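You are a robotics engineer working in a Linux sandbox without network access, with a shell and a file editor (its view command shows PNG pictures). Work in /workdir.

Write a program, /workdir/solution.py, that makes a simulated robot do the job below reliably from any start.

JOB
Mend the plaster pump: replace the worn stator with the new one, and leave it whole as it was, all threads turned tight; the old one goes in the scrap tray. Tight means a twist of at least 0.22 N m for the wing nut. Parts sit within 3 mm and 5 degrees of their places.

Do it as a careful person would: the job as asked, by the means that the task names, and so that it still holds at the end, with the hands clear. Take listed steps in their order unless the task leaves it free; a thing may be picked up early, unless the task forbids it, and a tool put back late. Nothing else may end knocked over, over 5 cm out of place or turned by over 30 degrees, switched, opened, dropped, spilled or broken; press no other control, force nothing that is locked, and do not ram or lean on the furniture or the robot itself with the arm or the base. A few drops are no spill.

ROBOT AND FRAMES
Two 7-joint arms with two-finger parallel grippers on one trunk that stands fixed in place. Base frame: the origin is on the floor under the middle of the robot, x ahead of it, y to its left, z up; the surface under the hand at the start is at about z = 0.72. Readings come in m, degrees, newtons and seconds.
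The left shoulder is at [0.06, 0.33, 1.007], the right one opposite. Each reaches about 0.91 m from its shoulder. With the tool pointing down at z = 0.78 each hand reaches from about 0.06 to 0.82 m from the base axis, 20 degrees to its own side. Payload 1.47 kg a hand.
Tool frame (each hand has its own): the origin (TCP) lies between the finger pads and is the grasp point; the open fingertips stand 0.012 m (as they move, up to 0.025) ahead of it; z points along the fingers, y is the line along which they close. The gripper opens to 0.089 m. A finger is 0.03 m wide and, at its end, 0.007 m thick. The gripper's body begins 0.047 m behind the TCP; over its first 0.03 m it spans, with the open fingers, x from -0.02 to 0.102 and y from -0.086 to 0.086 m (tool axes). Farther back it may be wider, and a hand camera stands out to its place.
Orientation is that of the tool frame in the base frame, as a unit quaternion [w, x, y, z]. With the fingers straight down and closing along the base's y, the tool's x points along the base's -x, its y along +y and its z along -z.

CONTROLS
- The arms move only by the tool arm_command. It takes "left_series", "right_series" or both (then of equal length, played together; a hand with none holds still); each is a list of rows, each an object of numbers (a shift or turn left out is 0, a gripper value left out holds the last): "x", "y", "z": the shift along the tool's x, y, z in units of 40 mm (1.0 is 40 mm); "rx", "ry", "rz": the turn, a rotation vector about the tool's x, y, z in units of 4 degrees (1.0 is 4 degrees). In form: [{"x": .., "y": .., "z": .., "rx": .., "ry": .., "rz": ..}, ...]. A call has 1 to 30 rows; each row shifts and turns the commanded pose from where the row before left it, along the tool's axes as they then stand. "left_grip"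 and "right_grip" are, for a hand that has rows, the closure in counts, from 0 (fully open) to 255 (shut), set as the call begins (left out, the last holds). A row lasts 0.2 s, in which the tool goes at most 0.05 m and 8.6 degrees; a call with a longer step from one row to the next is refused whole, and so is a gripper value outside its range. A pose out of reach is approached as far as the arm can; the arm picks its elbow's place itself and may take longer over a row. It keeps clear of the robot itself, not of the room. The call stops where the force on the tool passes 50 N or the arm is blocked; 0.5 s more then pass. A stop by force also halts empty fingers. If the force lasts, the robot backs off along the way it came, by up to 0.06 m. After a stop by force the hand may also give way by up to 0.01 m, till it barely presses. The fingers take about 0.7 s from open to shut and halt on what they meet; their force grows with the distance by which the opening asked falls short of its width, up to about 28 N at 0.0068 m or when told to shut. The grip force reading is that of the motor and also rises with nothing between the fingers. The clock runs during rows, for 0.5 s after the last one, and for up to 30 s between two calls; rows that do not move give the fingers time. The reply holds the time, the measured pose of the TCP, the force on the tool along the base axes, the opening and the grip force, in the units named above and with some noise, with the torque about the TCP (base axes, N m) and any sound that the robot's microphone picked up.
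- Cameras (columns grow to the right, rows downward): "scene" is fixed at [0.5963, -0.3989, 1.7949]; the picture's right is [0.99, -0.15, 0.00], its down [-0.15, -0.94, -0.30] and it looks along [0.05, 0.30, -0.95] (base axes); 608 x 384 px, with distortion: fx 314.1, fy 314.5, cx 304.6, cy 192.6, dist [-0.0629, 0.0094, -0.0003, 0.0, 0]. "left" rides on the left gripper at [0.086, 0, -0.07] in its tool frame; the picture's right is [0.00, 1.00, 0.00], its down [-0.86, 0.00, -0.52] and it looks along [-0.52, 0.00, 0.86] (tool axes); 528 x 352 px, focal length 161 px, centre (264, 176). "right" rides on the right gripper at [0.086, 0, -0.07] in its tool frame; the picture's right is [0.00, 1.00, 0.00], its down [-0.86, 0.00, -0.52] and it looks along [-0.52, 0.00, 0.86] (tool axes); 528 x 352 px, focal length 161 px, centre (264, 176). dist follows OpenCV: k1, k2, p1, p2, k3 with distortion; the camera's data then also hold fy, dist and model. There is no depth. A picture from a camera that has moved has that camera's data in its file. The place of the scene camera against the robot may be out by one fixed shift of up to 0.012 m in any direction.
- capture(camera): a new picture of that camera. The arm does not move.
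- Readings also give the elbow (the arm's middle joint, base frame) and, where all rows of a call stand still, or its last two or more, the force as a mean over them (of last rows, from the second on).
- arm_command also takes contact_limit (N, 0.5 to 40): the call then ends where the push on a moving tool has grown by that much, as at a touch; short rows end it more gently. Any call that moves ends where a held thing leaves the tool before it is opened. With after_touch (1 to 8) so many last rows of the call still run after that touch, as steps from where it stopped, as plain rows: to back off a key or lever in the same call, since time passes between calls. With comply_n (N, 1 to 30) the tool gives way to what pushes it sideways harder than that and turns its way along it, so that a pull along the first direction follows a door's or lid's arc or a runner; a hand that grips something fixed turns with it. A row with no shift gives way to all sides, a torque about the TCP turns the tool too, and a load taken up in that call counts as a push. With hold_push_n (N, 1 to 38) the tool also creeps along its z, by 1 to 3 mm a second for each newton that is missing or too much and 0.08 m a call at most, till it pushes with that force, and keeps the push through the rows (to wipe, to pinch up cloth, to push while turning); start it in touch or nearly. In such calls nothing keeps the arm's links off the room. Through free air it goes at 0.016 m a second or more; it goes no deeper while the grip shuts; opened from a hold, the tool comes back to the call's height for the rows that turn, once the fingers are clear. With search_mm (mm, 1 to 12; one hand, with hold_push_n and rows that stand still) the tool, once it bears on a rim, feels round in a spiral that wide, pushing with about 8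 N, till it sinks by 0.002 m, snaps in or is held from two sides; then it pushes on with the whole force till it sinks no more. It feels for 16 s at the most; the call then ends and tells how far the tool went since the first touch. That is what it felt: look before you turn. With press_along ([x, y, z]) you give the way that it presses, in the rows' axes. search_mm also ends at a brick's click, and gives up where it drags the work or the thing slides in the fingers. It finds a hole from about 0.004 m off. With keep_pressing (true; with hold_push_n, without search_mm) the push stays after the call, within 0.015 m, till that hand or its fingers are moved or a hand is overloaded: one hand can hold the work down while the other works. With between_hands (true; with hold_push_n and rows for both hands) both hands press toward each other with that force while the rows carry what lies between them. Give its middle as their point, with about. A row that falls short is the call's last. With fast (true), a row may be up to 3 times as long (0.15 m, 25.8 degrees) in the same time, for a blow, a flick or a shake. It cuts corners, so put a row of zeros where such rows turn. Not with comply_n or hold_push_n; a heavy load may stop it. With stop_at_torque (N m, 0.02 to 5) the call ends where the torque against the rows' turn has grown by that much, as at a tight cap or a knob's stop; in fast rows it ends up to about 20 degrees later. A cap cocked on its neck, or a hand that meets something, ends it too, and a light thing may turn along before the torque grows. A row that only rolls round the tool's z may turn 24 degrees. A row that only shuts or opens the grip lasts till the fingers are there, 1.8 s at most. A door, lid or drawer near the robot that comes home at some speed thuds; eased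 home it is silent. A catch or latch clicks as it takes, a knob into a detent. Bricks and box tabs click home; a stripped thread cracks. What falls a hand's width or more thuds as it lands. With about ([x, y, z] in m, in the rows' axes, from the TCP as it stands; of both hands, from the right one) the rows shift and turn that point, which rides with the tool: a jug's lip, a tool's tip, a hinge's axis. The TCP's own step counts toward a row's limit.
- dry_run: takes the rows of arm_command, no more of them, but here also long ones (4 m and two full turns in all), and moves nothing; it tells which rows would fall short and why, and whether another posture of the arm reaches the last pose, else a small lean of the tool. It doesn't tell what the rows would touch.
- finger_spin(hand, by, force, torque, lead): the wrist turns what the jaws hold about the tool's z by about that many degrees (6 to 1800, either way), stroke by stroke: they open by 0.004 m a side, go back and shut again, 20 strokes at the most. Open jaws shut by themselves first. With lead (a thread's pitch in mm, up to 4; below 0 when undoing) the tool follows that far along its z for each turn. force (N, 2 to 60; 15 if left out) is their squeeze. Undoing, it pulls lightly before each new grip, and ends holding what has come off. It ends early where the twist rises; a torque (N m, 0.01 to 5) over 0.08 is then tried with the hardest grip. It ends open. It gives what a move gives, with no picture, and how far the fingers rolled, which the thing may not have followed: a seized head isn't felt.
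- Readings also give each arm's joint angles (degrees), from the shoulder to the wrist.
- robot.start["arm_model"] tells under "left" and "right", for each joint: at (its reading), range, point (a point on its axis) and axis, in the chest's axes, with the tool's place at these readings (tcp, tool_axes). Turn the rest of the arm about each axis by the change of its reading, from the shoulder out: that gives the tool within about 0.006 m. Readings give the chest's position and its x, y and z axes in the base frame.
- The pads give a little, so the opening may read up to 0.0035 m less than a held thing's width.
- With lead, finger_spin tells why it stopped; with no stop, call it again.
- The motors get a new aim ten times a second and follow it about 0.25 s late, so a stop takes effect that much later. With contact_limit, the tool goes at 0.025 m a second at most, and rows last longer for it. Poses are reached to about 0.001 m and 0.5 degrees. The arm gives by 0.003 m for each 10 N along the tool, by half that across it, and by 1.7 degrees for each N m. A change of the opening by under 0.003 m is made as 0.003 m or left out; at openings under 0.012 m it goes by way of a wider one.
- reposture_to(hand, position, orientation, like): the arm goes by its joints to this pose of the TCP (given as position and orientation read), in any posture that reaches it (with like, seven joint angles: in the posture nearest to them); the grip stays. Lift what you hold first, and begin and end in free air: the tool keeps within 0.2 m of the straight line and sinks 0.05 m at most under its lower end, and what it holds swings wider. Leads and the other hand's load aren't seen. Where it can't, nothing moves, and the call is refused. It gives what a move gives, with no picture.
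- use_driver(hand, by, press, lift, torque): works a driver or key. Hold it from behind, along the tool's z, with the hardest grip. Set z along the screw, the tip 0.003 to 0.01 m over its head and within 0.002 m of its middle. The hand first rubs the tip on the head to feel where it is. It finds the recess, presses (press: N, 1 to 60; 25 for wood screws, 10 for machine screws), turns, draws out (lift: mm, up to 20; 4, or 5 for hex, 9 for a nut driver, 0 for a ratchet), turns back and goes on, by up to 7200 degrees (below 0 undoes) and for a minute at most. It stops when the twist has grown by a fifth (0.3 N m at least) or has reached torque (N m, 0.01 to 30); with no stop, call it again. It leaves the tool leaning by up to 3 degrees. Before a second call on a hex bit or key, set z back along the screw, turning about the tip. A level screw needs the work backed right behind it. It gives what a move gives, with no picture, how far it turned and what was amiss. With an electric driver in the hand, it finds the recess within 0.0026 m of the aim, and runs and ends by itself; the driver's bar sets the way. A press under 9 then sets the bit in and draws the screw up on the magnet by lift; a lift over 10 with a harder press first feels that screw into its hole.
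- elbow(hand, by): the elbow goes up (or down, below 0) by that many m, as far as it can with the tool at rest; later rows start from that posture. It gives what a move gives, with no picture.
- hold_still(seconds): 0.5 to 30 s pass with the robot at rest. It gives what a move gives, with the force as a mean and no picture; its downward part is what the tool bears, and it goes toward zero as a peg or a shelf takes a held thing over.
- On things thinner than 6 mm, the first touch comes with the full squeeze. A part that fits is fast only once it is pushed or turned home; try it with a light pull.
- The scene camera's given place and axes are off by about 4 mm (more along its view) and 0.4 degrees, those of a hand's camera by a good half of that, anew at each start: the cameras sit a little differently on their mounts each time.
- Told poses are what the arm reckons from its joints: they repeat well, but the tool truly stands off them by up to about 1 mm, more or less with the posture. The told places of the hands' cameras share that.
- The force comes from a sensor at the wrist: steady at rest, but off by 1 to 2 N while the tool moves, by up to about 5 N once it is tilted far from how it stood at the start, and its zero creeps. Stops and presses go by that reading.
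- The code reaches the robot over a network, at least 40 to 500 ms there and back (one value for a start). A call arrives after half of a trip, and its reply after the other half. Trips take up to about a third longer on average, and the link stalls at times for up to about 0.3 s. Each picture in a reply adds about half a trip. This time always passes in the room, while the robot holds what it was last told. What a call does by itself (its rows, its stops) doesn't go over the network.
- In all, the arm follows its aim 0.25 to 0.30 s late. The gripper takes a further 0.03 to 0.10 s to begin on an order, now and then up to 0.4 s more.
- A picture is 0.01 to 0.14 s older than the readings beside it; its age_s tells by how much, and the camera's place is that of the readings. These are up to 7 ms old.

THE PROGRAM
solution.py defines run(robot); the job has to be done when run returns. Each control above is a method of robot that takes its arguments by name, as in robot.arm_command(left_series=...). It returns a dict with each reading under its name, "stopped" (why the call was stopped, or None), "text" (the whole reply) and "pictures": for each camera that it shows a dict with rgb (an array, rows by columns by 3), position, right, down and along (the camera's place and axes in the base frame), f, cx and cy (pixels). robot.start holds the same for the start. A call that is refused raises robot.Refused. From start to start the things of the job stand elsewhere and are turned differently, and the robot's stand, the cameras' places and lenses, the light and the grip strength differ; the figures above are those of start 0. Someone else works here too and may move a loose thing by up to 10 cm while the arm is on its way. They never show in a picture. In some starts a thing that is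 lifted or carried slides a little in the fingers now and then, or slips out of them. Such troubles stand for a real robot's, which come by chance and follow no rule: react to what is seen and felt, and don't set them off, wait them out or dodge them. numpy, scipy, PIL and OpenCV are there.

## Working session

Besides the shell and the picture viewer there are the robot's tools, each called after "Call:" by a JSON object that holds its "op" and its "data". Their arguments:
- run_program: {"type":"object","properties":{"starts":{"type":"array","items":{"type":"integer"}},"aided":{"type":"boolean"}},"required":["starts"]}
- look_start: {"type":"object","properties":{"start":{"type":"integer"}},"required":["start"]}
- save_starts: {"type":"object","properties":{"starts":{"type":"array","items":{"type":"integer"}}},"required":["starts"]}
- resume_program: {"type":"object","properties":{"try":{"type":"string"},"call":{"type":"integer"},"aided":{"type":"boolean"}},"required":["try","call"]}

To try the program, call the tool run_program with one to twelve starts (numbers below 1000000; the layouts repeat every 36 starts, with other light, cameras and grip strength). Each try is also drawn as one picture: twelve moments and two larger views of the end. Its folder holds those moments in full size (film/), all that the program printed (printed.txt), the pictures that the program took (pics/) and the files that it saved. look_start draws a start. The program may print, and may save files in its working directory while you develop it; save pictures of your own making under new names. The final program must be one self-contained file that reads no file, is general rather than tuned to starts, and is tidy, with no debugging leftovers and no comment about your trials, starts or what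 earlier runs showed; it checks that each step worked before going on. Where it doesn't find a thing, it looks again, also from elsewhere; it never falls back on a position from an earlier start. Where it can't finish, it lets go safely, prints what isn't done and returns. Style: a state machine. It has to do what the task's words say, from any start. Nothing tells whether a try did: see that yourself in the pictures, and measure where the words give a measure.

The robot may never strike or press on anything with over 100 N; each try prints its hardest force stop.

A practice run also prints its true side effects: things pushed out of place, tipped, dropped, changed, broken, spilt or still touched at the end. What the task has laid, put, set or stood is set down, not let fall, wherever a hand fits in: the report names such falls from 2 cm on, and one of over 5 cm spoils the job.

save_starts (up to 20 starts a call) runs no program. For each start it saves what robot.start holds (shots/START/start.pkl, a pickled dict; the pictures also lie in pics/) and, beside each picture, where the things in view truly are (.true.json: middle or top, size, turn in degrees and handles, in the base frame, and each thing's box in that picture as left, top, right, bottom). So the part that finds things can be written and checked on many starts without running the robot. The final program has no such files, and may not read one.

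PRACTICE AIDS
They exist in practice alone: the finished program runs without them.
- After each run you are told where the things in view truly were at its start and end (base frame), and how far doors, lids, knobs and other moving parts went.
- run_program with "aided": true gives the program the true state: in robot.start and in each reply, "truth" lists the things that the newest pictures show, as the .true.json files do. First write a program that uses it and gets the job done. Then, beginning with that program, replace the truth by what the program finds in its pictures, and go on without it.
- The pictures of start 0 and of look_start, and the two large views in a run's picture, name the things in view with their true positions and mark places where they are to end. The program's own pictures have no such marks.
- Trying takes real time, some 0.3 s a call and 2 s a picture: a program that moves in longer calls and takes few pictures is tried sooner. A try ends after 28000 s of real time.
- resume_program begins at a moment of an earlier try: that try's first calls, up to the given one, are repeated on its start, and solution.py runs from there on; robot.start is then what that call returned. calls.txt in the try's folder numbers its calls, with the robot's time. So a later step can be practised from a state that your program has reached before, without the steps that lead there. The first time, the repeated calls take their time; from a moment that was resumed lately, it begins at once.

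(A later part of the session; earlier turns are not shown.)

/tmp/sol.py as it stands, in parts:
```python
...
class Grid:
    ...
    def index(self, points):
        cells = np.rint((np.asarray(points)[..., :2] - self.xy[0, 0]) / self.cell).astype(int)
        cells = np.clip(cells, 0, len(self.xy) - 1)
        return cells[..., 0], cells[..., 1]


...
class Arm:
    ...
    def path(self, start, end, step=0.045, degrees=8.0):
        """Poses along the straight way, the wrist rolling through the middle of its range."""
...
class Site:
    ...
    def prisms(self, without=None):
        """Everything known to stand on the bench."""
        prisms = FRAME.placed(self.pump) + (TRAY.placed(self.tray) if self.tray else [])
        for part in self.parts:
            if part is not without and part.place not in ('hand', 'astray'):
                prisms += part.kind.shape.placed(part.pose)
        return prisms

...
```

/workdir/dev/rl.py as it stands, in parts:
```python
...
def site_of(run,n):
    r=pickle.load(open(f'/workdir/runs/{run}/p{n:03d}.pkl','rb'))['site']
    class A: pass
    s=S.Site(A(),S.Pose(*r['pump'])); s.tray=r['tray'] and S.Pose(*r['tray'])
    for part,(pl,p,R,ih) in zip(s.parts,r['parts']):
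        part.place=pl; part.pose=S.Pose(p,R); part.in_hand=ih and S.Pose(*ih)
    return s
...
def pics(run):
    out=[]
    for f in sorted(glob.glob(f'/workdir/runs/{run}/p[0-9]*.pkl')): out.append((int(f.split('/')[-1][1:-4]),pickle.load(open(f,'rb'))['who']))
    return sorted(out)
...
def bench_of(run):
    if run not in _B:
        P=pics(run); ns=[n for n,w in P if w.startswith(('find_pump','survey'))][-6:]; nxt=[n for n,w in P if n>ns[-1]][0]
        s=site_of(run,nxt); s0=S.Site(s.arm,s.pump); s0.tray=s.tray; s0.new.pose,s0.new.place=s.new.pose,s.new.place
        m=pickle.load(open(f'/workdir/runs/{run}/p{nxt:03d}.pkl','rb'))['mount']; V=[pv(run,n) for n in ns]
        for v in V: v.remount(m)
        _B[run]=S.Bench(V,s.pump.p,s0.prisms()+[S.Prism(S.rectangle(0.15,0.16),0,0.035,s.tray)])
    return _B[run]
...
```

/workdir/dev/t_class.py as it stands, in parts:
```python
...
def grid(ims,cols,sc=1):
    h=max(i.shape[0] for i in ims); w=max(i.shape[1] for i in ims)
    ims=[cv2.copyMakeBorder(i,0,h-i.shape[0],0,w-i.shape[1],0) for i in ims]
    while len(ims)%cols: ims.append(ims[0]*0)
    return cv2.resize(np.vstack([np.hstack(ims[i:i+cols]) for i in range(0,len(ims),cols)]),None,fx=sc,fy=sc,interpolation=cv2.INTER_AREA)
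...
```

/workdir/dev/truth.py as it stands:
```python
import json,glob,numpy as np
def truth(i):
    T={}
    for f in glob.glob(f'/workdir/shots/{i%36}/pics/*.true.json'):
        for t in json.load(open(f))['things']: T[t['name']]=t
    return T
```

```bash
cd /workdir; cat src/i_job.py; cat dev/wrap.py dev/build.py dev/rl.py; nproc; free -g
```

```text
# ---------------------------------------------------------------- the job

class Job:
    """The state machine: each state does one step, checks it and returns the next state."""

    SNUG, TIGHT = 0.12, 0.32        # N m
    MOST_TROUBLES = 20

    def __init__(self, robot):
        self.robot = robot
        self.arms = {hand: Arm(robot, hand) for hand in ('left', 'right')}
        self.arm = self.site = None
        self.views = [View(picture, None if camera == 'scene' else FULL_OPENING)
                      for camera, picture in robot.start['pictures'].items()]

    def run(self):
        state, troubles = self.find_pump, 0
        while state:
            try:
                state = state()
            except (Trouble, self.robot.Refused) as trouble:
                print(f'{state.__name__}: {trouble}')
                troubles += 1
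                if state == self.give_up:
                    return
                state = self.recover if troubles < self.MOST_TROUBLES else self.give_up

    # -- getting to know the place

    def overview(self, arm, point):
        """Three views all round from high over a point."""
        spot = arm.shoulder + (point - arm.shoulder) * min(1.0, 0.56 / apart(point, arm.shoulder))
        arm.home(at_height(spot, 1.07))
        views = [arm.look()]
        for degrees in (-120, 240):
            arm.roll(degrees)
            views.append(arm.look())
        return views

    def find_pump(self):
        for guess in pump_candidates(self.views):
            arm, idle = (self.arms[hand] for hand in ('left', 'right')[::1 if guess.p[1] > 0 else -1])
            idle.stow()
            views = self.overview(arm, guess.p)
            pump = fit_pump(views, guess, arm.mount)
            if pump:
                self.arm, self.views, self.site = arm, views, Site(arm, pump)
                return self.survey
            arm.mount[:] = 0
        for arm in self.arms.values():
            arm.stow()
        self.views = [View(self.robot.capture(camera='scene')['pictures']['scene'])]
        for arm in self.arms.values():
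            self.views += self.overview(arm, np.array([0.55, 0.3 * arm.side, BENCH]))
            arm.stow()
        raise Trouble('the pump was not found')

    def survey(self):
        """Close views of the pump: its exact pose, its wings, and what stands round it."""
        arm, rough = self.arm, self.site.pump
        arm.move(tool_pose(at_height(rough.p, 0.955), arm.azimuth(rough.p) + 120))
        close = [arm.look()]
        for _ in range(2):
            arm.roll(-120)
            close.append(arm.look())
        views = self.views + close
        pump = refine(PUMP, rough, views, mount=arm.mount, reaches=(4, 3, 2.5, 2, 1.5, 1.5))[0]
        site = self.site = Site(arm, pump)
        for nut in site.nuts:
            poses = [nut.seat * Pose((0, 0, 0), turn('z', yaw)) for yaw in range(0, 180, 10)]
            nut.pose = refine(NUT, sweep(NUT, poses, close, 0, 1, site.prisms(nut))[0][1], close, (5,))[0]
        site.tray = find_tray([view.mask(site.prisms()) for view in views], pump.p, 0.35)
        pose = NEW_STATOR.search(views, NEW_STATOR.spots(views, pump.p, 0.35, BENCH, site.prisms()), site.prisms())
        if pose and pose.lean < 8:
            site.new.pose, site.new.place = Pose.upright(pose(NEW_STATOR.middle), BENCH), 'bench'
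        floor = [Prism(rectangle(0.15, 0.16), 0, 0.035, site.tray)] if site.tray else []
        site.bench = Bench(views, pump.p, site.prisms() + floor)
        return self.choose

    def choose(self):
        """The next step, from where the parts are."""
        site = self.site
        if not site.tray:
            return self.locate_tray
        if site.at('astray'):
            return self.retrieve
        if site.worn.place == 'pump':
            if any(nut.place == 'pump' for nut in site.nuts):
                return self.unscrew_nut
            if site.flange.place == 'pump':
                return self.lift_flange
        if site.worn.place != 'tray':
            return self.scrap_stator
        if site.new.place != 'pump':
            return self.fit_stator
        if site.flange.place != 'pump':
            return self.fit_flange
        if any(nut.place == 'pump' and nut.turned > 360 for nut in site.nuts):
            return self.run_nut_down
        if any(nut.place != 'pump' for nut in site.nuts):
            return self.start_nut
        if not all(nut.tight for nut in site.nuts):
            return self.tighten
        return self.inspect

    def locate_tray(self):
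        site = self.site
        for point in site.pump([(-0.2, 0, 0), (0, -0.2, 0), (0.2, 0, 0)]):
            site.tray = find_tray([view.mask(site.prisms()) for view in site.scan(point)], point, 0.35)
            if site.tray:
                return self.choose
        raise Trouble('the scrap tray is not to be found')

    # -- taking the pump apart

    def unscrew_nut(self):
        site, arm = self.site, self.arm
        nut = next(nut for nut in site.nuts if nut.place == 'pump')
        site.close_in(nut)
        limit = nut.turned + 2 * THREAD
        while nut.turned < limit:
            site.screw(nut, 180, 8 if nut.turned < 45 else 22.5)
            if nut.turned > THREAD:
                grasp, arm.carried = arm.aim, arm.opening
                nut.hold(arm.pose)
                if not arm.feel(0.012, step=0.002):
                    site.park(nut)
                    return self.choose
                nut.place = 'pump'
                arm.move(grasp, 0.002)
        raise Trouble('the nut does not come off')

    def lift_flange(self):
        self.site.pick(self.site.flange)
        self.site.park(self.site.flange)
        return self.choose

    def scrap_stator(self):
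        site, arm, worn = self.site, self.arm, self.site.worn
        site.pick(worn)
        rest = site.rest_for(worn)[0]
        for _ in range(3):
            spots = [site.tray((x, y, 0)) for x in (-0.018, 0, 0.018) for y in (-0.018, 0, 0.018)]
            poses = [Pose.upright(spot, TRAY_FLOOR, yaw) * rest for spot in spots for yaw in range(0, 360, 15)]
            merit = site.rate([pose * worn.in_hand.inverse() for pose in poses], FULL_OPENING, worn)[1]
            pose = poses[np.argmax(merit - [0.3 * apart(pose(worn.kind.middle), site.tray.p) for pose in poses])]
            site.travel(pose.lifted(0.1) * worn.in_hand.inverse(), exactly=False)
            view = arm.look().mask(FRAME.placed(site.pump) + STATOR.placed(arm.pose * worn.in_hand))
            tray = find_tray([view], site.tray.p, 0.15)
            if not tray or apart(tray.p, site.tray.p) < 0.02:
                break
            site.tray = tray
        site.put_down(worn, pose, 'tray')
        if not WORN_STATOR.confirm([arm.look()], pose, site.prisms(worn)):
            worn.pose = site.search(worn, site.scan(pose.p), pose.p, 0.3) or pose
            worn.place = 'tray' if site.in_tray(worn) else 'bench'
        return self.choose

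    # -- putting it together

    def fit(self, part, height, push, reach_mm):
        self.site.pick(part)
        if self.site.over_seat(part, height):
            self.site.push_home(part, push, reach_mm)
        else:
            self.site.park(part)
        return self.choose

    def fit_stator(self):
        return self.fit(self.site.new, 0.105, 8, 5)

    def fit_flange(self):
        return self.fit(self.site.flange, 0.035, 6, 3)

    def start_nut(self):
        """Set a nut on its rod, give it half a turn and pull to feel that the thread has it."""
        site, arm = self.site, self.arm
        nut = next(nut for nut in site.nuts if nut.place != 'pump')
        site.pick(nut)
        if arm.carried > 2 * WING_THICKNESS:
            site.park(nut)
            return self.choose
        rod = at_height(nut.seat.p, ROD_TOP)
        site.travel(tool_pose(rod + UP * (nut.GRIP + 0.022), arm.azimuth(rod) + 90))
        arm.feel(-0.017, 3)
        arm.wiggle_in(6, 4)
        arm.roll(-180, -PITCH / 2, per_row=8, axis=rod)
        if not arm.feel(0.006, step=0.002):
            raise Trouble('the nut did not take the thread')
        nut.turned = THREAD - 180
        site.let_go(nut, Pose.upright(rod, NUT_SEAT + PITCH * nut.turned / 360, heading_of(arm.aim)), 'pump')
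        return self.choose

    def run_nut_down(self):
        """The first nut goes down to its old height, so that the flange stays level; the second till it bears."""
        site, arm = self.site, self.arm
        nut = next(nut for nut in site.nuts if nut.place == 'pump' and nut.turned > 360)
        end = -THREAD / 2 if all(other.place == 'pump' for other in site.nuts) else 1
        site.close_in(nut)
        snags = 0
        while nut.turned > end:
            if site.screw(nut, -180, 22.5 if nut.turned > 500 else 8, stop_at_torque=self.SNUG):
                snags += 1
                if nut.turned < 360:
                    break
                if snags > 4:
                    raise Trouble('the nut runs stiffly')
        site.let_go(nut, nut.pose, 'pump')
        return self.choose

    def tighten(self):
        """Both nuts in turn, twice, since each one's pull bears on the other."""
        site, arm = self.site, self.arm
        for nut in site.nuts + site.nuts:
            site.close_in(nut)
            zero = arm.twist
            for _ in range(0 if nut.tight else 12):
                if site.screw(nut, -50, 2, stop_at_torque=self.TIGHT - 0.04):
                    break
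            for _ in range(20):
                site.screw(nut, -2 if nut.tight else -3)
                arm.follow([arm.aim] * 2)
                if abs(arm.twist - zero) > self.TIGHT:
                    break
            else:
                raise Trouble('the nut does not get tight')
            print(f'nut tightened to {abs(arm.twist - zero):.2f} N m')
            nut.tight = True
            site.let_go(nut, nut.pose, 'pump')
        return self.choose

    def inspect(self):
        site = self.site
        views = site.scan(site.pump.p)
        for part in site.nuts + [site.flange]:
            fit = part.kind.settle([part.pose], views, 0.003, site.prisms(part), (0, 1, 2, 5))
            if not fit or np.linalg.norm(fit[1].p - part.seat.p) > 0.003:
                print(f'the {part.name} was felt to be home, but the pictures do not confirm it')
        self.arm.stow()
        print('the pump is mended')
        return None

    # -- when things go wrong

    def recover(self):
        """Get the hand free and empty."""
        if not self.site or not self.site.bench:
            return self.find_pump
        site, arm = self.site, self.arm
        part = site.at('hand')
        if part and not arm.lost_hold:
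            arm.feel(0.04, 15, 0.005)
            site.park(part)
            return self.choose
        if part:
            part.pose, part.place = arm.pose * part.in_hand, 'astray'
        arm.release()
        arm.move(arm.aim.lifted(0.04), 0.02)
        return self.choose

    def retrieve(self):
        """Find a part that was dropped or moved; unless it can be used as it lies, stand it on the bench."""
        site = self.site
        part = site.at('astray')
        site.find(part)
        opening = site.worn.place == 'pump'
        if isinstance(part, Nut) and part.stands and apart(part.pose.p, part.seat.p) < 0.003 and opening:
            part.place = 'pump'
        elif part.scrap or part.stands and (part.pose.p[2] < BENCH + 0.003 or not opening):
            part.place = 'bench'
        else:
            site.pick(part)
            site.park(part)
        return self.choose

    def give_up(self):
        site, arm = self.site, self.arm
        if not site:
            print('not done: the pump was not found')
            return None
        steps = [('worn stator in the tray', site.worn.place == 'tray'), ('new stator fitted', site.new.place == 'pump'),
                 ('flange on', site.flange.place == 'pump'), ('nuts tight', all(nut.tight for nut in site.nuts))]
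        print('not done:', ', '.join(step for step, done in steps if not done))
        if site.at('hand') and not arm.lost_hold:
            arm.feel(BENCH - arm.aim.p[2], step=0.005)
        arm.release()
        arm.move(Pose(at_height(arm.aim.p, 1.0), arm.aim.R), 0.02)
        return None


def run(robot):
    Job(robot).run()


# ======== development wrapper ========
import pickle as _pk, time as _time, traceback as _tb, sys as _sys
_real_run = run
DROP = __DROP__; MAXDROP = 4
class _Spy:
    def __init__(s, r):
        s.r = r; s.start = r.start; s.Refused = r.Refused; s.n = 0; s.log = open('log.txt', 'w'); s.pics = 0; s.clock = 0; s.dropped = set(); s.recs = []
    def _who(s):
        f = _sys._getframe(2); names = []
        while f:
            if f.f_code.co_name not in ('run', '_command', 'follow', '<module>', 'call', 'move'): names.append(f.f_code.co_name)
            if f.f_code.co_name == 'run': break
            f = f.f_back
        return '/'.join(names[::-1])
    def inject(s, name, k, who):
        site = s.job.site
        if not DROP or name != 'arm_command' or not who.endswith('travel') or not site or not site.at('hand') or 'retrieve' in who: return
        key = [x for x in k if x.endswith('_series')][0]; rows = k[key]; part = site.at('hand'); tag = (id(part), site.worn.place == 'tray')
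        if len(rows) < 9 or tag in s.dropped or len(s.dropped) >= MAXDROP: return
        rng = np.random.default_rng(int(abs(site.pump.p[0]) * 1e7) % 100000 + s.n)
        if rng.random() > DROP.get(part.name, 0): return
        s.dropped.add(tag); cut = int(rng.integers(2, len(rows) - 2)); g = key[:-6] + 'grip'
        wob = dict(ry=float(rng.uniform(-2, 2)), rx=float(rng.uniform(-1, 1)))
        s.r.arm_command(**{key: rows[:cut] + [wob]})
        s.r.arm_command(**{key: rows[cut:cut + 2], g: 0 if s.opening > 0.03 else 150})
        s.r.arm_command(**{key: [dict(z=-0.3, ry=-wob['ry'], rx=-wob['rx'])]})
        rep = s.r.arm_command(**{key: [{}] * 2, g: 255}); rep = dict(rep, stopped='INJECTED DROP'); print('inject', part.name, cut, len(rows))
        return rep
    def __getattr__(s, name):
        def call(**k):
            s.n += 1; who = s._who()
            rep = s.inject(name, k, who) or getattr(s.r, name)(**k)
            if name == 'capture':
                s.pics += 1
                pic = {c: dict(p, rgb=cv2.imencode('.png', np.asarray(p['rgb']))[1]) for c, p in rep['pictures'].items()}
                _pk.dump({'pictures': pic, 'truth': rep.get('truth'), 'who': who, 'opening': s.opening, 'site': s.job.site and dict(pump=(s.job.site.pump.p, s.job.site.pump.R), tray=s.job.site.tray and (s.job.site.tray.p, s.job.site.tray.R), parts=[(p.place, p.pose.p, p.pose.R, p.in_hand and (p.in_hand.p, p.in_hand.R)) for p in s.job.site.parts]), 'mount': s.job.arms.get(k['camera'], s.job.arms['left']).mount.copy()}, open('p%03d.pkl' % s.n, 'wb'))
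                print(s.n, who, 'PIC', file=s.log)
            else:
                h = k.get('hand') or ('left' if 'left_series' in k else 'right')
                if h + '_position' in rep:
                    s.clock = rep['clock']; s.opening = rep[h + '_opening']
                    w, x, y, z = rep[h + '_orientation']; P = Pose(rep[h + '_position'], Rotation.from_quat([x, y, z, w]).as_matrix())
                    ex = [l for l in rep['text'].split('\n') if l and not l.startswith(('clock', 'left_', 'right_', 'chest', 'stopped')) and 'allow a turn' not in l]
                    print(s.n, 't%.0f' % s.clock, who, 'r%d' % len(k.get(h + '_series', [])), rep[h + '_position'], 'h%.1f l%.0f' % (wrap(heading_of(P)), P.lean), 'F', rep[h + '_ft_force'], 'T%.2f' % rep[h + '_torque'][2], 'o%.4f' % s.opening,
                          'J', [round(j) for j in rep[h + '_joint angles']], (rep.get('stopped') or '')[:170], ex or '', file=s.log)
                    s.recs.append((s.n, s.clock, who, P.p, P.R, s.opening, rep.get('truth')))
            T = {}
            for t in rep.get('truth') or []:
                if t['name'] in ('wing nut', 'outlet flange', 'worn stator', 'new stator', 'worm scrap'): T.setdefault(t['name'][:5], []).append((t.get('centre') or t.get('top'), t.get('yaw'), t.get('tilt')))
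            ch = {k2: v for k2, v in T.items() if s.T.get(k2) != v}; s.T.update(T)
            if ch: print('      #', ch, file=s.log)
            s.log.flush()
            return rep
        return call
def run(robot):
    spy = _Spy(robot); spy.T = {}; spy.opening = 0.0888; t0 = _time.time()
    _pk.dump(robot.start, open('start.pkl', 'wb'))
    job = spy.job = Job(spy)
    import builtins
    def say(*a):
        builtins.print('[%d t%.0f]' % (spy.n, spy.clock), *a); builtins.print('!!!', *a, file=spy.log)
    globals()['print'] = lambda *a, **k: builtins.print(*a, **k) if k else say(*a)
    try:
        job.run()
    except Exception:
        builtins.print(_tb.format_exc()[-900:])
    _pk.dump(spy.recs, open('recs.pkl', 'wb'))
    builtins.print('calls', spy.n, 'pics', spy.pics, 'clock', spy.clock, 'real %.0f' % (_time.time() - t0))
import sys; sys.path.insert(0,'/workdir/dev')
import cat
s=cat.source()
if len(sys.argv)>1: s+=open('/workdir/dev/wrap.py').read().replace('__DROP__',sys.argv[2] if len(sys.argv)>2 else '{}')
open('/workdir/solution.py','w').write(s); compile(s,'solution.py','exec'); print(len(s.split('\n')),'lines')
import sys; sys.path.insert(0,'/workdir/dev')
from t_fit import *
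def pv(run,n,mount=True):
    r=pickle.load(open(f'/workdir/runs/{run}/p{n:03d}.pkl','rb')); c,p=list(r['pictures'].items())[0]; p=dict(p,rgb=cv2.imdecode(p['rgb'],1))
    op=r['opening']+(0.012 if 'measure' in r['who'] else 0)
    v=S.View(p,None if c=='scene' else op,r['mount'] if mount and c!='scene' else None); v.truth=r['truth']; v.who=r['who']; return v
def bgr(v): return v.rgb[:,:,::-1].astype(np.uint8)
def tru(v,name): return [t for t in v.truth if t['name']==name]
def site_of(run,n):
    r=pickle.load(open(f'/workdir/runs/{run}/p{n:03d}.pkl','rb'))['site']
    class A: pass
    s=S.Site(A(),S.Pose(*r['pump'])); s.tray=r['tray'] and S.Pose(*r['tray'])
    for part,(pl,p,R,ih) in zip(s.parts,r['parts']):
        part.place=pl; part.pose=S.Pose(p,R); part.in_hand=ih and S.Pose(*ih)
    return s
import glob
def pics(run):
    out=[]
    for f in sorted(glob.glob(f'/workdir/runs/{run}/p[0-9]*.pkl')): out.append((int(f.split('/')[-1][1:-4]),pickle.load(open(f,'rb'))['who']))
    return sorted(out)
_B={}
def bench_of(run):
    if run not in _B:
        P=pics(run); ns=[n for n,w in P if w.startswith(('find_pump','survey'))][-6:]; nxt=[n for n,w in P if n>ns[-1]][0]
        s=site_of(run,nxt); s0=S.Site(s.arm,s.pump); s0.tray=s.tray; s0.new.pose,s0.new.place=s.new.pose,s.new.place
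        m=pickle.load(open(f'/workdir/runs/{run}/p{nxt:03d}.pkl','rb'))['mount']; V=[pv(run,n) for n in ns]
        for v in V: v.remount(m)
        _B[run]=S.Bench(V,s.pump.p,s0.prisms()+[S.Prism(S.rectangle(0.15,0.16),0,0.035,s.tray)])
    return _B[run]
def scans(run):
    ns=[n for n,w in pics(run) if 'scan' in w]; return [ns[i:i+3] for i in range(0,len(ns)-2,3)]
2
               total        used        free      shared  buff/cache   available
Mem:               3           0           3           0           0           3
Swap:              0           0           0
```

```bash
cd /workdir; ls runs | tr '\n' ' '; grep -l "left the tool" runs/*/log.txt | while read f; do echo == $f; grep -n -B2 -A3 "left the tool" $f | cut -c1-330 | head -24; done | head -150
```

```text
003_start0 004_start0 005_start0 006_start0 007_start0 008_start0 009_start0 010_start0 011_start0 012_start0 013_start0 014_start0 015_start1 015_start2 015_start23 015_start6 016_start0 017_start0 017_start1 017_start2 017_start23 018_start0 018_start1 018_start3 018_start4 018_start5 018_start7 018_start8 018_start9 019_start10 019_start11 019_start12 019_start13 019_start14 019_start15 019_start16 019_start17 == runs/017_start0/log.txt
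202-      # {'new s': [([0.683, -0.328, 0.8], -128.0, 0)]}
203-140 fit_stator/over_seat/measure_load/look PIC
204:141 t338 fit_stator/over_seat/travel r16 [0.6681, -0.2272, 0.9796] h1.9 l0 F [0.6, -0.4, 0.6] T0.02 o0.0000 J [16, 30, -9, 75, 5, 75, 5] stopped in row 10 (right hand): the held thing left the tool; the commanded pose is now the measured one ['heard: thud, thud']
205-      # {'new s': [([0.579, -0.494, 0.748], -45.0, 86)], 'outle': [([0.549, -0.359, 0.747], 136.0, 0)]}
206-!!! fit_stator: the part slipped out of the fingers
207-142 t340 recover/jaws r2 [0.6682, -0.2269, 0.9799] h1.9 l0 F [0.4, -0.1, 0.6] T0.02 o0.0888 J [16, 30, -9, 75, 5, 75, 5]  
== runs/017_start1/log.txt
324-228 t514 start_nut r3 [0.6409, -0.3717, 0.7882] h-0.1 l0 F [-0.2, 0.5, -0.9] T-0.02 o0.0045 J [23, 39, -31, 100, 26, 49, -20]  
325-      # {'wing ': [([0.617, -0.171, 0.867], 106.0, 0), ([0.64, -0.371, 0.762], 0.0, 0)]}
326:229 t517 start_nut/travel r21 [0.6658, -0.3207, 0.9274] h41.2 l0 F [0.2, 0.1, -0.3] T-0.01 o0.0000 J [22, 31, -28, 85, 15, 68, -49] stopped in row 12 (right hand): the held thing left the tool; the commanded pose is now the measured one ['heard: thud']
327-      # {'wing ': [([0.617, -0.171, 0.867], 106.0, 0), ([0.657, -0.337, 0.731], 26.0, 0)]}
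328-!!! start_nut: the part slipped out of the fingers
329-230 t519 recover/jaws r2 [0.6659, -0.3205, 0.9273] h41.2 l0 F [-0.2, 0.6, -0.3] T-0.01 o0.0888 J [22, 31, -28, 85, 15, 68, -49]  
== runs/018_start1/log.txt
192-      # {'new s': [([0.844, -0.152, 0.8], 152.0, 0)]}
193-134 fit_stator/fit/over_seat/measure_load/look PIC
194:135 t328 fit_stator/fit/over_seat/travel r15 [0.7021, -0.1979, 0.9466] h-29.6 l30 F [-0.1, 0.1, 0.0] T-0.03 o0.0000 J [38, 25, -25, 98, -17, 39, 58] stopped in row 12 (right hand): the held thing left the tool; the commanded pose is now the measured one ['heard: thud']
195-      # {'new s': [([0.743, -0.183, 0.772], 116.0, 2)]}
196-!!! fit_stator: the part slipped out of the fingers
197-136 t329 recover/release/jaws r2 [0.7018, -0.198, 0.9464] h-29.6 l30 F [-0.1, 0.2, 0.2] T-0.02 o0.0507 J [38, 25, -25, 98, -17, 39, 58]  
== runs/018_start5/log.txt
307-209 t489 start_nut/pick/feel r7 [0.5517, -0.21, 0.7876] h-89.5 l0 F [-0.1, -0.2, 0.3] T-0.02 o0.0043 J [14, 22, 0, 120, 0, 38, 104]  
308-      # {'wing ': [([0.552, -0.211, 0.761], -90.0, 0), ([0.465, -0.159, 0.731], 30.0, 0)]}
309:210 t492 start_nut/travel r30 [0.5593, -0.1981, 0.9292] h-65.8 l0 F [-0.1, -0.3, 0.6] T-0.02 o0.0000 J [13, 11, 2, 110, 0, 59, 81] stopped in row 10 (right hand): the held thing left the tool; the commanded pose is now the measured one 
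310-      # {'wing ': [([0.555, -0.207, 0.731], -83.0, 0), ([0.465, -0.159, 0.731], 30.0, 0)]}
311-!!! start_nut: the part slipped out of the fingers
312-211 t493 recover/release/jaws r2 [0.5596, -0.1979, 0.9291] h-65.8 l0 F [0.2, -0.2, 0.6] T-0.01 o0.0504 J [13, 11, 2, 110, 0, 59, 81]  
== runs/018_start8/log.txt
164-111 t283 scrap_stator/pick/feel r7 [0.5636, 0.4146, 0.8615] h15.1 l15 F [-0.1, -0.5, -4.5] T0.00 o0.0483 J [-6, 8, -3, 132, -3, 26, 8]  
165-      # {'worn ': [([0.565, 0.415, 0.826], 0.0, 0)]}
166:112 t284 scrap_stator/travel r18 [0.5634, 0.415, 0.9656] h15.1 l15 F [0.0, -0.3, -0.3] T0.00 o0.0000 J [-6, -2, -3, 124, -2, 43, 8] stopped in row 4 (left hand): the held thing left the tool; the commanded pose is now the measured one 
167-      # {'worn ': [([0.565, 0.415, 0.796], 0.0, 0)]}
168-!!! scrap_stator: the part slipped out of the fingers
169-113 t286 recover/release/jaws r2 [0.5634, 0.4149, 0.9657] h15.1 l15 F [-0.1, -0.3, -0.4] T0.00 o0.0508 J [-6, -2, -3, 124, -3, 43, 8]  
--
273-193 t402 start_nut/pick/take/jaws r2 [0.5612, 0.2893, 0.7583] h-60.3 l0 F [0.1, -0.4, 1.3] T0.01 o0.0044 J [-4, 26, 8, 121, -6, 33, -52]  
274-      # {'wing ': [([0.561, 0.289, 0.732], -60.0, 0), ([0.663, 0.289, 0.731], -30.0, 0)]}
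275:194 t404 start_nut/pick/feel r7 [0.5607, 0.2891, 0.7839] h-60.4 l0 F [-0.4, -0.3, 0.0] T0.00 o0.0000 J [-4, 22, 9, 121, -5, 37, -53] stopped in row 7 (left hand): the held thing left the tool; the commanded pose is now the measured one 
276-      # {'wing ': [([0.56, 0.291, 0.731], -62.0, 0), ([0.663, 0.289, 0.731], -30.0, 0)]}
277-!!! start_nut: the part slipped out of the fingers
278-195 t405 recover/release/jaws r2 [0.5608, 0.2893, 0.784] h-60.3 l0 F [-0.5, -0.2, -0.3] T0.00 o0.0500 J [-4, 22, 9, 121, -5, 37, -53]  
```

```bash
cd /workdir; cat runs/*/log.txt | grep -i "reach" | cut -c1-520 | awk 'NR%15==1' | head -12; cat runs/*/log.txt | grep -o "\] stopped[^[]*" | sed 's/[0-9.]\+/N/g' | sort | uniq -c | sort -rn | head -20;  cat runs/*/log.txt | grep -o "\['[^]]*\]" | sed 's/[0-9.-]\+/N/g' | sort | uniq -c | sort -rn | head -30 | cut -c1-400
```

```text
271 t585 recover/park/put_down/travel r19 [0.6758, -0.184, 0.9858] h18.0 l77 F [0.6, 0.1, -4.4] T0.02 o0.0481 J [53, 26, -44, 133, 175, 78, -175]  ['right hand out of reach, approached as far as the arm can: row 10 (row 10: joint 5, 7 at its end (1 is at the shoulder); short by 0.026 m and 5.0 degrees)', 'stops so far: 1, the hardest at 50 N']
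228 t573 recover r3 [0.5153, -0.3505, 1.2871] h-122.5 l0 F [0.0, 0.5, 0.3] T-0.01 o0.0887 J [-4, 26, 4, 21, -3, 132, 121]  ['right hand out of reach, approached as far as the arm can: row 1 (row 1: the arm is stretched; short by 0.013 m and 0.0 degrees)']
711 t1656 retrieve/find/scan/roll r6 [0.6679, -0.4915, 1.0305] h154.5 l10 F [0.2, -0.3, 0.4] T-0.04 o0.0888 J [-2, 64, -93, 28, 85, 122, 175]  ['right hand out of reach, approached as far as the arm can: row 2 (row 2: joint 7 at its end (1 is at the shoulder); short by 0.002 m and 12.0 degrees)']
    204 ] stopped in row N (left hand): the torque grew by the amount asked; the commanded pose is now the measured one 
     93 ] stopped in row N (right hand): the force on the tool changed by as much as was asked; the commanded pose now lies on the row's line, as far along as the tool got 
     38 ] stopped in row N (left hand): the force on the tool changed by as much as was asked; the commanded pose now lies on the row's line, as far along as the tool got 
     30 ] stopped in row N (right hand): the torque grew by the amount asked; the commanded pose is now the measured one 
     16 ] stopped in row N (right hand): it sank and bears again, or is held from two sides; the commanded pose is now the measured one 
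      8 ] stopped in row N (left hand): it sank and bears again, or is held from two sides; the commanded pose is now the measured one 
      4 ] stopped in row N (right hand): the held thing left the tool; the commanded pose is now the measured one 
      2 ] stopped in row N (right hand): the force on the tool passed its limit at N N (the readings are from after the stop); the commanded pose is now the measured one 
      2 ] stopped in row N (left hand): the held thing left the tool; the commanded pose is now the measured one 
     19 ['the right tool went since the first touch: [N, N, N]
     17 ['right hand out of reach, approached as far as the arm can: row N (row N: the arm is stretched; short by N m and N degrees)']
     13 ['stops so far: N, the hardest at N N']
     11 ['the left tool went since the first touch: [N, N, N]
      5 ['right hand out of reach, approached as far as the arm can: row N (row N: joint N, N at its end (N is at the shoulder); short by N m and N degrees)', 'stops so far: N, the hardest at N N']
      2 ['right hand out of reach, approached as far as the arm can: row N (row N: joint N at its end (N is at the shoulder); short by N m and N degrees)']
      2 ['heard: thud']
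      1 ['heard: thud, thud']
```

```bash
cd /workdir; cat dev/t_nut.py dev/t_fit.py dev/t_room.py dev/cat.py | head -150; ls dev; for r in runs/019*; do echo $r $(ls $r/p*.pkl | wc -l); done; du -sh runs; df -h /workdir | tail -1
```

```text
import sys; sys.path.insert(0,'/workdir/dev')
from rl import *
N={'flange':'outlet flange'}
for run in [d.split('/')[-1] for a in sys.argv[1:] for d in sorted(glob.glob('/workdir/runs/'+a+'*'))]:
  for ns in scans(run):
    s=site_of(run,ns[0]); part=s.at('astray')
    if not part: continue
    V=[pv(run,n) for n in ns]; s.bench=bench_of(run); k=part.kind
    T={tuple(t['centre']):t for v in V for t in tru(v,N.get(part.name,part.name))}
    near=np.mean([v.camera.p for v in V],0); t0=time.time()
    p=s.search(part,V,near,0.45); pr=s.prisms(part)
    res='none'
    if p:
        m=S.refine(k.shape,p,V,S.FREE,pr,reaches=(1.5,))[1]; s2=S.sweep(k.shape,[p],V,0,0.0015,pr,blur=0.7)[0][0]
        res='%s m%.2f s%.2f p%.2f tilt%.0f err%.0f'%(p(k.middle).round(3),m,s2,k.painted(p,V,pr),np.degrees(np.arccos(p.R[2,2])),1e3*min([np.linalg.norm(p(k.middle)-c) for c in T]+[9]))
    print(run,ns[0],part.name,near[:2].round(2),[(t['centre'],t['tilt']) for t in T.values()],'->',res,'%.0fs'%(time.time()-t0))
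import sys; sys.path.insert(0,'/workdir/dev')
from t_class import *
import time
def draw(v,items,s=4,pad=12,hiders=(),size=400):
    P=np.concatenate([v.project(p(sh.corners)) for sh,p in items]); c=(P.max(0)+P.min(0))/2; h=min(200,(P.max(0)-P.min(0)).max()/2+pad); s=size/(2*h)
    M=np.array([[s,0,size/2-s*c[0]],[0,s,size/2-s*c[1]]]); im=cv2.warpAffine(v.rgb[:,:,::-1].astype(np.uint8),M,(size,size),flags=cv2.INTER_CUBIC)
    for sh,p in items:
        i,px,n=sh.edges(p,v,hiders)
        if len(i)==0: continue
        o,ct=S.find_edges(v,px,n,1.5)
        for q,oo,cc in zip(px,o,ct): cv2.circle(im,tuple(np.rint((q*s+M[:,2])*8).astype(int)),8,(0,255,0) if cc>0.06 and abs(oo)<1 else (0,0,255),-1,cv2.LINE_AA,3)
    return im
TR={1:(0.65761,-0.21213,-45),2:(0.515,0.465,0),6:(0.69296,-0.24749,-45),23:(0.665,0.365,0)}
if __name__=='__main__':
    ims=[]
    for st,t in TR.items():
        for names in (['s0','s1','s2'],['c0','c1','c2'],['c0','c1'],['s0','s1','s2','c0','c1','c2']):
            V=[pk(f'runs/015_start{st}/{n}.pkl') for n in names]; t0=time.time()
            sc,p=S.sweep(S.PUMP,[S.Pose.upright((t[0]+0.008,t[1]-0.011),0.72,t[2]+d) for d in (-10,-6,-2,2,6,10)],V,0.02,0.003)[0]
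            m=np.zeros(6); p,q=S.refine(S.PUMP,p,V,mount=m,reaches=(6,5,4,3,2.5,2,1.5,1.5))
            print(st,names,'%.2f %.2f'%(sc,q),np.round((p.p[:2]-t[:2])*1e3,2),'%.2f'%(p.yaw-t[2]),np.round(m[:3]*1e3,1),np.round(np.degrees(m[3:]),2),'%.1fs'%(time.time()-t0))
        ims+=[draw(V[k],[(S.PUMP,p)]) for k in (1,3,4,5)]
    cv2.imwrite('/tmp/a.png',grid(ims,4))
from rl import *
from truth import truth
class R: pass
for st,t in list(TR.items())[:3]:
    V=[pk(f'runs/015_start{st}/{n}.pkl') for n in ['s1','s2','s0','c0','c1','c2']]; m=np.zeros(6); P=S.fit_pump(V,S.Pose.upright(t,0.72,t[2]),m)
    r=R(); r.start=pickle.load(open(f'shots/{st}/start.pkl','rb')); arm=S.Arm(r,'left' if t[1]>0 else 'right'); site=S.Site(arm,P)
    site.tray=S.find_tray([v.mask(site.prisms()) for v in V],P.p,0.35); t0=time.time(); p=S.NEW_STATOR.search(V,S.NEW_STATOR.spots(V,P.p,0.35,0.72,site.prisms()),site.prisms()); print(st,p.p,p.lean,time.time()-t0)
    site.new.pose=S.Pose.upright(p.p,0.72); site.new.place='bench'
    b=site.bench=S.Bench(V,P.p,site.prisms()+[S.Prism(S.rectangle(0.15,0.16),0,0.035,site.tray)])
    def do(part,tag=''):
        t0=time.time(); g=site.best_grasp(part,part.pose)
        if not g: print(tag,'no grasp'); return
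        part.hold(g.tool); rest,up=site.rest_for(part); p=site.parking(part,rest,up); tool=p*part.in_hand.inverse()
        print(tag,part.name,'w %.3f b %.3f lean %.0f roll %.0f'%(g.width,g.bonus,g.tool.lean,arm.roll_of(g.tool)),'->',up,np.round(P.inverse()(p.p),3),'lean %.0f roll %.0f %.1fs'%(tool.lean,arm.roll_of(tool),time.time()-t0)); part.pose=p; part.place='bench'
    for part in site.nuts+[site.flange]: do(part)
    if st==2: continue
    for part,kind in ((site.nuts[0],S.WING_NUT),(site.new,S.NEW_STATOR)):
        for yaw in (0,70,140,210,280):
            part.pose=S.Pose.upright(P((0.0,-0.12,0) if kind is S.WING_NUT else (0.15,0.08,0)),0.72,yaw)*kind.rests[1][0]; part.place='astray'; do(part,yaw)
import glob,sys
def source(): return ''.join(open(f).read() for f in sorted(glob.glob('/workdir/src/*.py')))
def load():
    import types
    open('/tmp/sol.py','w').write(source()); sys.path.insert(0,'/tmp'); import sol; return sol
__pycache__
build.py
cat.py
ev.py
fit_flange.py
lg.sh
lib.py
mont.py
pr.py
rect.py
rl.py
sub.py
t_class.py
t_coarse.py
t_col.py
t_dims.py
t_fit.py
t_held.py
t_nut.py
t_parts.py
t_room.py
t_st.py
t_st2.py
truth.py
wrap.py
runs/019_start10 39
runs/019_start11 396
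runs/019_start12 440
runs/019_start13 394
runs/019_start14 388
runs/019_start15 338
runs/019_start16 101
runs/019_start17 286
1.8G	runs
/dev/vda        252G  3.3G   78G   4% /
```

```bash
cd /workdir; grep -v "^ *#" runs/019_start10/log.txt | sed -n '/^222 /,$p' | cut -c1-330 | head -70; grep -v "^ *#" runs/019_start1[1-7]/log.txt | grep -A3 "joint 7 at its end" | cut -c1-300 | head -20
```

```text
222 t565 recover r3 [0.517, -0.3509, 1.2105] h-122.5 l0 F [-0.1, 0.4, -0.3] T-0.01 o0.0887 J [-7, 3, 5, 72, 0, 104, 120]  
!!! fit_flange: the hand cannot get at the flange
223 t566 recover/release/jaws r2 [0.5169, -0.351, 1.2105] h-122.5 l0 F [0.0, 0.5, 0.0] T-0.01 o0.0887 J [-7, 3, 5, 72, 0, 104, 120]  
224 t568 recover r3 [0.517, -0.3507, 1.2502] h-122.5 l0 F [0.1, 0.3, -0.2] T-0.01 o0.0887 J [-7, 9, 5, 57, -1, 114, 120]  
!!! fit_flange: the hand cannot get at the flange
225 t569 recover/release/jaws r2 [0.5168, -0.3508, 1.2503] h-122.5 l0 F [0.2, 0.3, 0.1] T0.00 o0.0887 J [-7, 9, 5, 57, -1, 114, 120]  
226 t571 recover r3 [0.5169, -0.3508, 1.2869] h-122.5 l1 F [-0.1, 0.6, 0.0] T0.01 o0.0887 J [-4, 27, 4, 21, -3, 132, 121]  ['right hand out of reach, approached as far as the arm can: row 3 (row 3: the arm is stretched; short by 0.005 m and 0.0 degrees)']
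!!! fit_flange: the hand cannot get at the flange
227 t572 recover/release/jaws r2 [0.5168, -0.3505, 1.2859] h-122.5 l0 F [0.1, 0.3, 0.2] T0.00 o0.0887 J [-4, 27, 4, 21, -3, 132, 121]  
228 t573 recover r3 [0.5153, -0.3505, 1.2871] h-122.5 l0 F [0.0, 0.5, 0.3] T-0.01 o0.0887 J [-4, 26, 4, 21, -3, 132, 121]  ['right hand out of reach, approached as far as the arm can: row 1 (row 1: the arm is stretched; short by 0.013 m and 0.0 degrees)']
!!! fit_flange: the hand cannot get at the flange
229 t575 recover/release/jaws r2 [0.5155, -0.3505, 1.2867] h-122.5 l0 F [0.0, 0.4, 0.1] T0.00 o0.0887 J [-4, 27, 4, 21, -3, 132, 121]  
230 t576 recover r3 [0.5155, -0.3505, 1.2867] h-122.5 l0 F [0.0, 0.5, 0.4] T-0.01 o0.0887 J [-4, 27, 4, 21, -3, 132, 121]  ['right hand out of reach, approached as far as the arm can: row 1 (row 1: the arm is stretched; short by 0.013 m and 0.0 degrees)']
!!! fit_flange: the hand cannot get at the flange
231 t577 recover/release/jaws r2 [0.5155, -0.3505, 1.2867] h-122.5 l0 F [0.1, 0.4, 0.2] T-0.01 o0.0887 J [-4, 27, 4, 21, -3, 132, 121]  
232 t579 recover r3 [0.5152, -0.3506, 1.2879] h-122.5 l0 F [0.0, 0.4, 0.4] T0.00 o0.0887 J [-4, 26, 4, 22, -3, 132, 121]  ['right hand out of reach, approached as far as the arm can: row 1 (row 1: the arm is stretched; short by 0.013 m and 0.0 degrees)']
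!!! fit_flange: the hand cannot get at the flange
233 t580 recover/release/jaws r2 [0.5152, -0.3505, 1.2877] h-122.5 l0 F [0.1, 0.3, 0.2] T0.00 o0.0887 J [-4, 26, 4, 22, -3, 132, 121]  
234 t581 recover r3 [0.5141, -0.3499, 1.2886] h-122.5 l0 F [-0.4, 0.5, 0.3] T0.01 o0.0887 J [-4, 26, 4, 22, -3, 132, 121]  ['right hand out of reach, approached as far as the arm can: row 1 (row 1: the arm is stretched; short by 0.013 m and 0.0 degrees)']
!!! fit_flange: the hand cannot get at the flange
235 t583 recover/release/jaws r2 [0.5142, -0.3499, 1.2884] h-122.5 l0 F [0.0, 0.5, 0.1] T0.01 o0.0887 J [-4, 26, 4, 22, -3, 132, 121]  
236 t584 recover r3 [0.5142, -0.3499, 1.2884] h-122.5 l0 F [0.1, 0.5, 0.1] T0.01 o0.0887 J [-4, 26, 4, 22, -3, 132, 121]  ['right hand out of reach, approached as far as the arm can: row 1 (row 1: the arm is stretched; short by 0.013 m and 0.0 degrees)']
!!! fit_flange: the hand cannot get at the flange
237 t586 recover/release/jaws r2 [0.5142, -0.3499, 1.2884] h-122.5 l0 F [0.0, 0.5, 0.0] T0.01 o0.0887 J [-4, 26, 4, 22, -3, 132, 121]  
238 t587 recover r3 [0.5132, -0.3507, 1.2893] h-122.5 l0 F [-0.1, 0.6, 0.1] T0.00 o0.0887 J [-4, 26, 4, 22, -3, 132, 121]  ['right hand out of reach, approached as far as the arm can: row 1 (row 1: the arm is stretched; short by 0.013 m and 0.0 degrees)']
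!!! fit_flange: the hand cannot get at the flange
239 t588 recover/release/jaws r2 [0.5132, -0.3506, 1.2894] h-122.5 l0 F [0.0, 0.5, 0.2] T0.00 o0.0887 J [-4, 26, 4, 22, -3, 132, 121]  
240 t589 recover r3 [0.5123, -0.3498, 1.2902] h-122.5 l1 F [0.0, 0.3, 0.4] T0.00 o0.0887 J [-4, 26, 4, 22, -3, 132, 121]  ['right hand out of reach, approached as far as the arm can: row 1 (row 1: the arm is stretched; short by 0.013 m and 0.0 degrees)']
!!! fit_flange: the hand cannot get at the flange
241 t591 recover/release/jaws r2 [0.5124, -0.3499, 1.2902] h-122.5 l1 F [0.0, 0.3, 0.4] T0.00 o0.0887 J [-4, 26, 4, 22, -3, 132, 121]  
242 t592 recover r3 [0.5123, -0.3499, 1.2903] h-122.5 l1 F [0.1, 0.3, 0.3] T0.00 o0.0887 J [-4, 26, 4, 22, -3, 132, 121]  ['right hand out of reach, approached as far as the arm can: row 1 (row 1: the arm is stretched; short by 0.013 m and 0.0 degrees)']
!!! fit_flange: the hand cannot get at the flange
243 t593 recover/release/jaws r2 [0.5123, -0.3499, 1.2902] h-122.5 l1 F [0.0, 0.3, 0.1] T0.00 o0.0887 J [-4, 26, 4, 22, -3, 132, 121]  
244 t594 recover r3 [0.5111, -0.3501, 1.291] h-122.5 l1 F [-0.1, 0.5, 0.3] T0.01 o0.0887 J [-4, 26, 4, 21, -3, 133, 121]  ['right hand out of reach, approached as far as the arm can: row 1 (row 1: the arm is stretched; short by 0.013 m and 0.0 degrees)']
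!!! fit_flange: the hand cannot get at the flange
!!! not done: flange on, nuts tight
245 t596 give_up/release/jaws r2 [0.5112, -0.3501, 1.291] h-122.5 l1 F [-0.2, 0.3, 0.3] T0.00 o0.0887 J [-4, 26, 4, 21, -3, 133, 121]  
246 t603 give_up r30 [0.5167, -0.3536, 0.7322] h-122.8 l0 F [-0.7, 0.3, 4.3] T-0.01 o0.0895 J [-2, 24, -1, 131, 1, 26, 119] stopped in row 30 (right hand): the force on the tool passed its limit at 53 N (the readings are from after the stop); the commanded pose is now the measured one ['stops so far: 1, the hardest at 53 N']
!!! give_up: the arm was stopped (stopped in row 30 (right hand): the force on the tool passed its limit at 53 N (the readings are from after the stop); the commanded pose is now the measured one)
runs/019_start17/log.txt:711 t1656 retrieve/find/scan/roll r6 [0.6679, -0.4915, 1.0305] h154.5 l10 F [0.2, -0.3, 0.4] T-0.04 o0.0888 J [-2, 64, -93, 28, 85, 122, 175]  ['right hand out of reach, approached as far as the arm can: row 2 (row 2: joint 7 at its end (1 is at the shoulder); short by 0.002
runs/019_start17/log.txt:712 retrieve/find/scan/look PIC
runs/019_start17/log.txt:713 t1668 retrieve/pick/close_in/travel r28 [0.6519, -0.4559, 1.0224] h-17.4 l10 F [0.0, -0.1, 0.4] T-0.03 o0.0888 J [17, 67, -102, 53, 82, 122, -22]  
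runs/019_start17/log.txt:714 retrieve/pick/close_in/look PIC
```

```bash
cd /workdir; cat > dev/t_map.py <<'E'
import sys; sys.path.insert(0,'/workdir/dev')
from rl import *
ims=[]
for run in sys.argv[1:]:
    b=bench_of(run); f=b.free; g=b.firm
    im=np.zeros(f.shape+(3,),np.uint8); im[f>0]=(90,90,90); im[g>0]=(140,190,220)
    s=site_of(run,pics(run)[8][0])
    for pr in s.prisms():
        c=np.array(b.grid.index(pr.corners)).T[:,::-1]; cv2.polylines(im,[cv2.convexHull(c.astype(np.int32))],True,(0,0,255),1)
    im=cv2.resize(im[::-1,::-1],None,fx=1.6,fy=1.6,interpolation=cv2.INTER_NEAREST); cv2.putText(im,'%s x%.2f y%.2f'%(run[4:],*s.pump.p[:2]),(3,14),0,0.45,(0,255,0)); ims.append(im)
cv2.imwrite('/tmp/a.png',grid(ims,4))
E
python3 dev/t_map.py 019_start1{0,1,2,3,4,5,6,7} 018_start{0,3,4,5}
```

```text
(no output)
```

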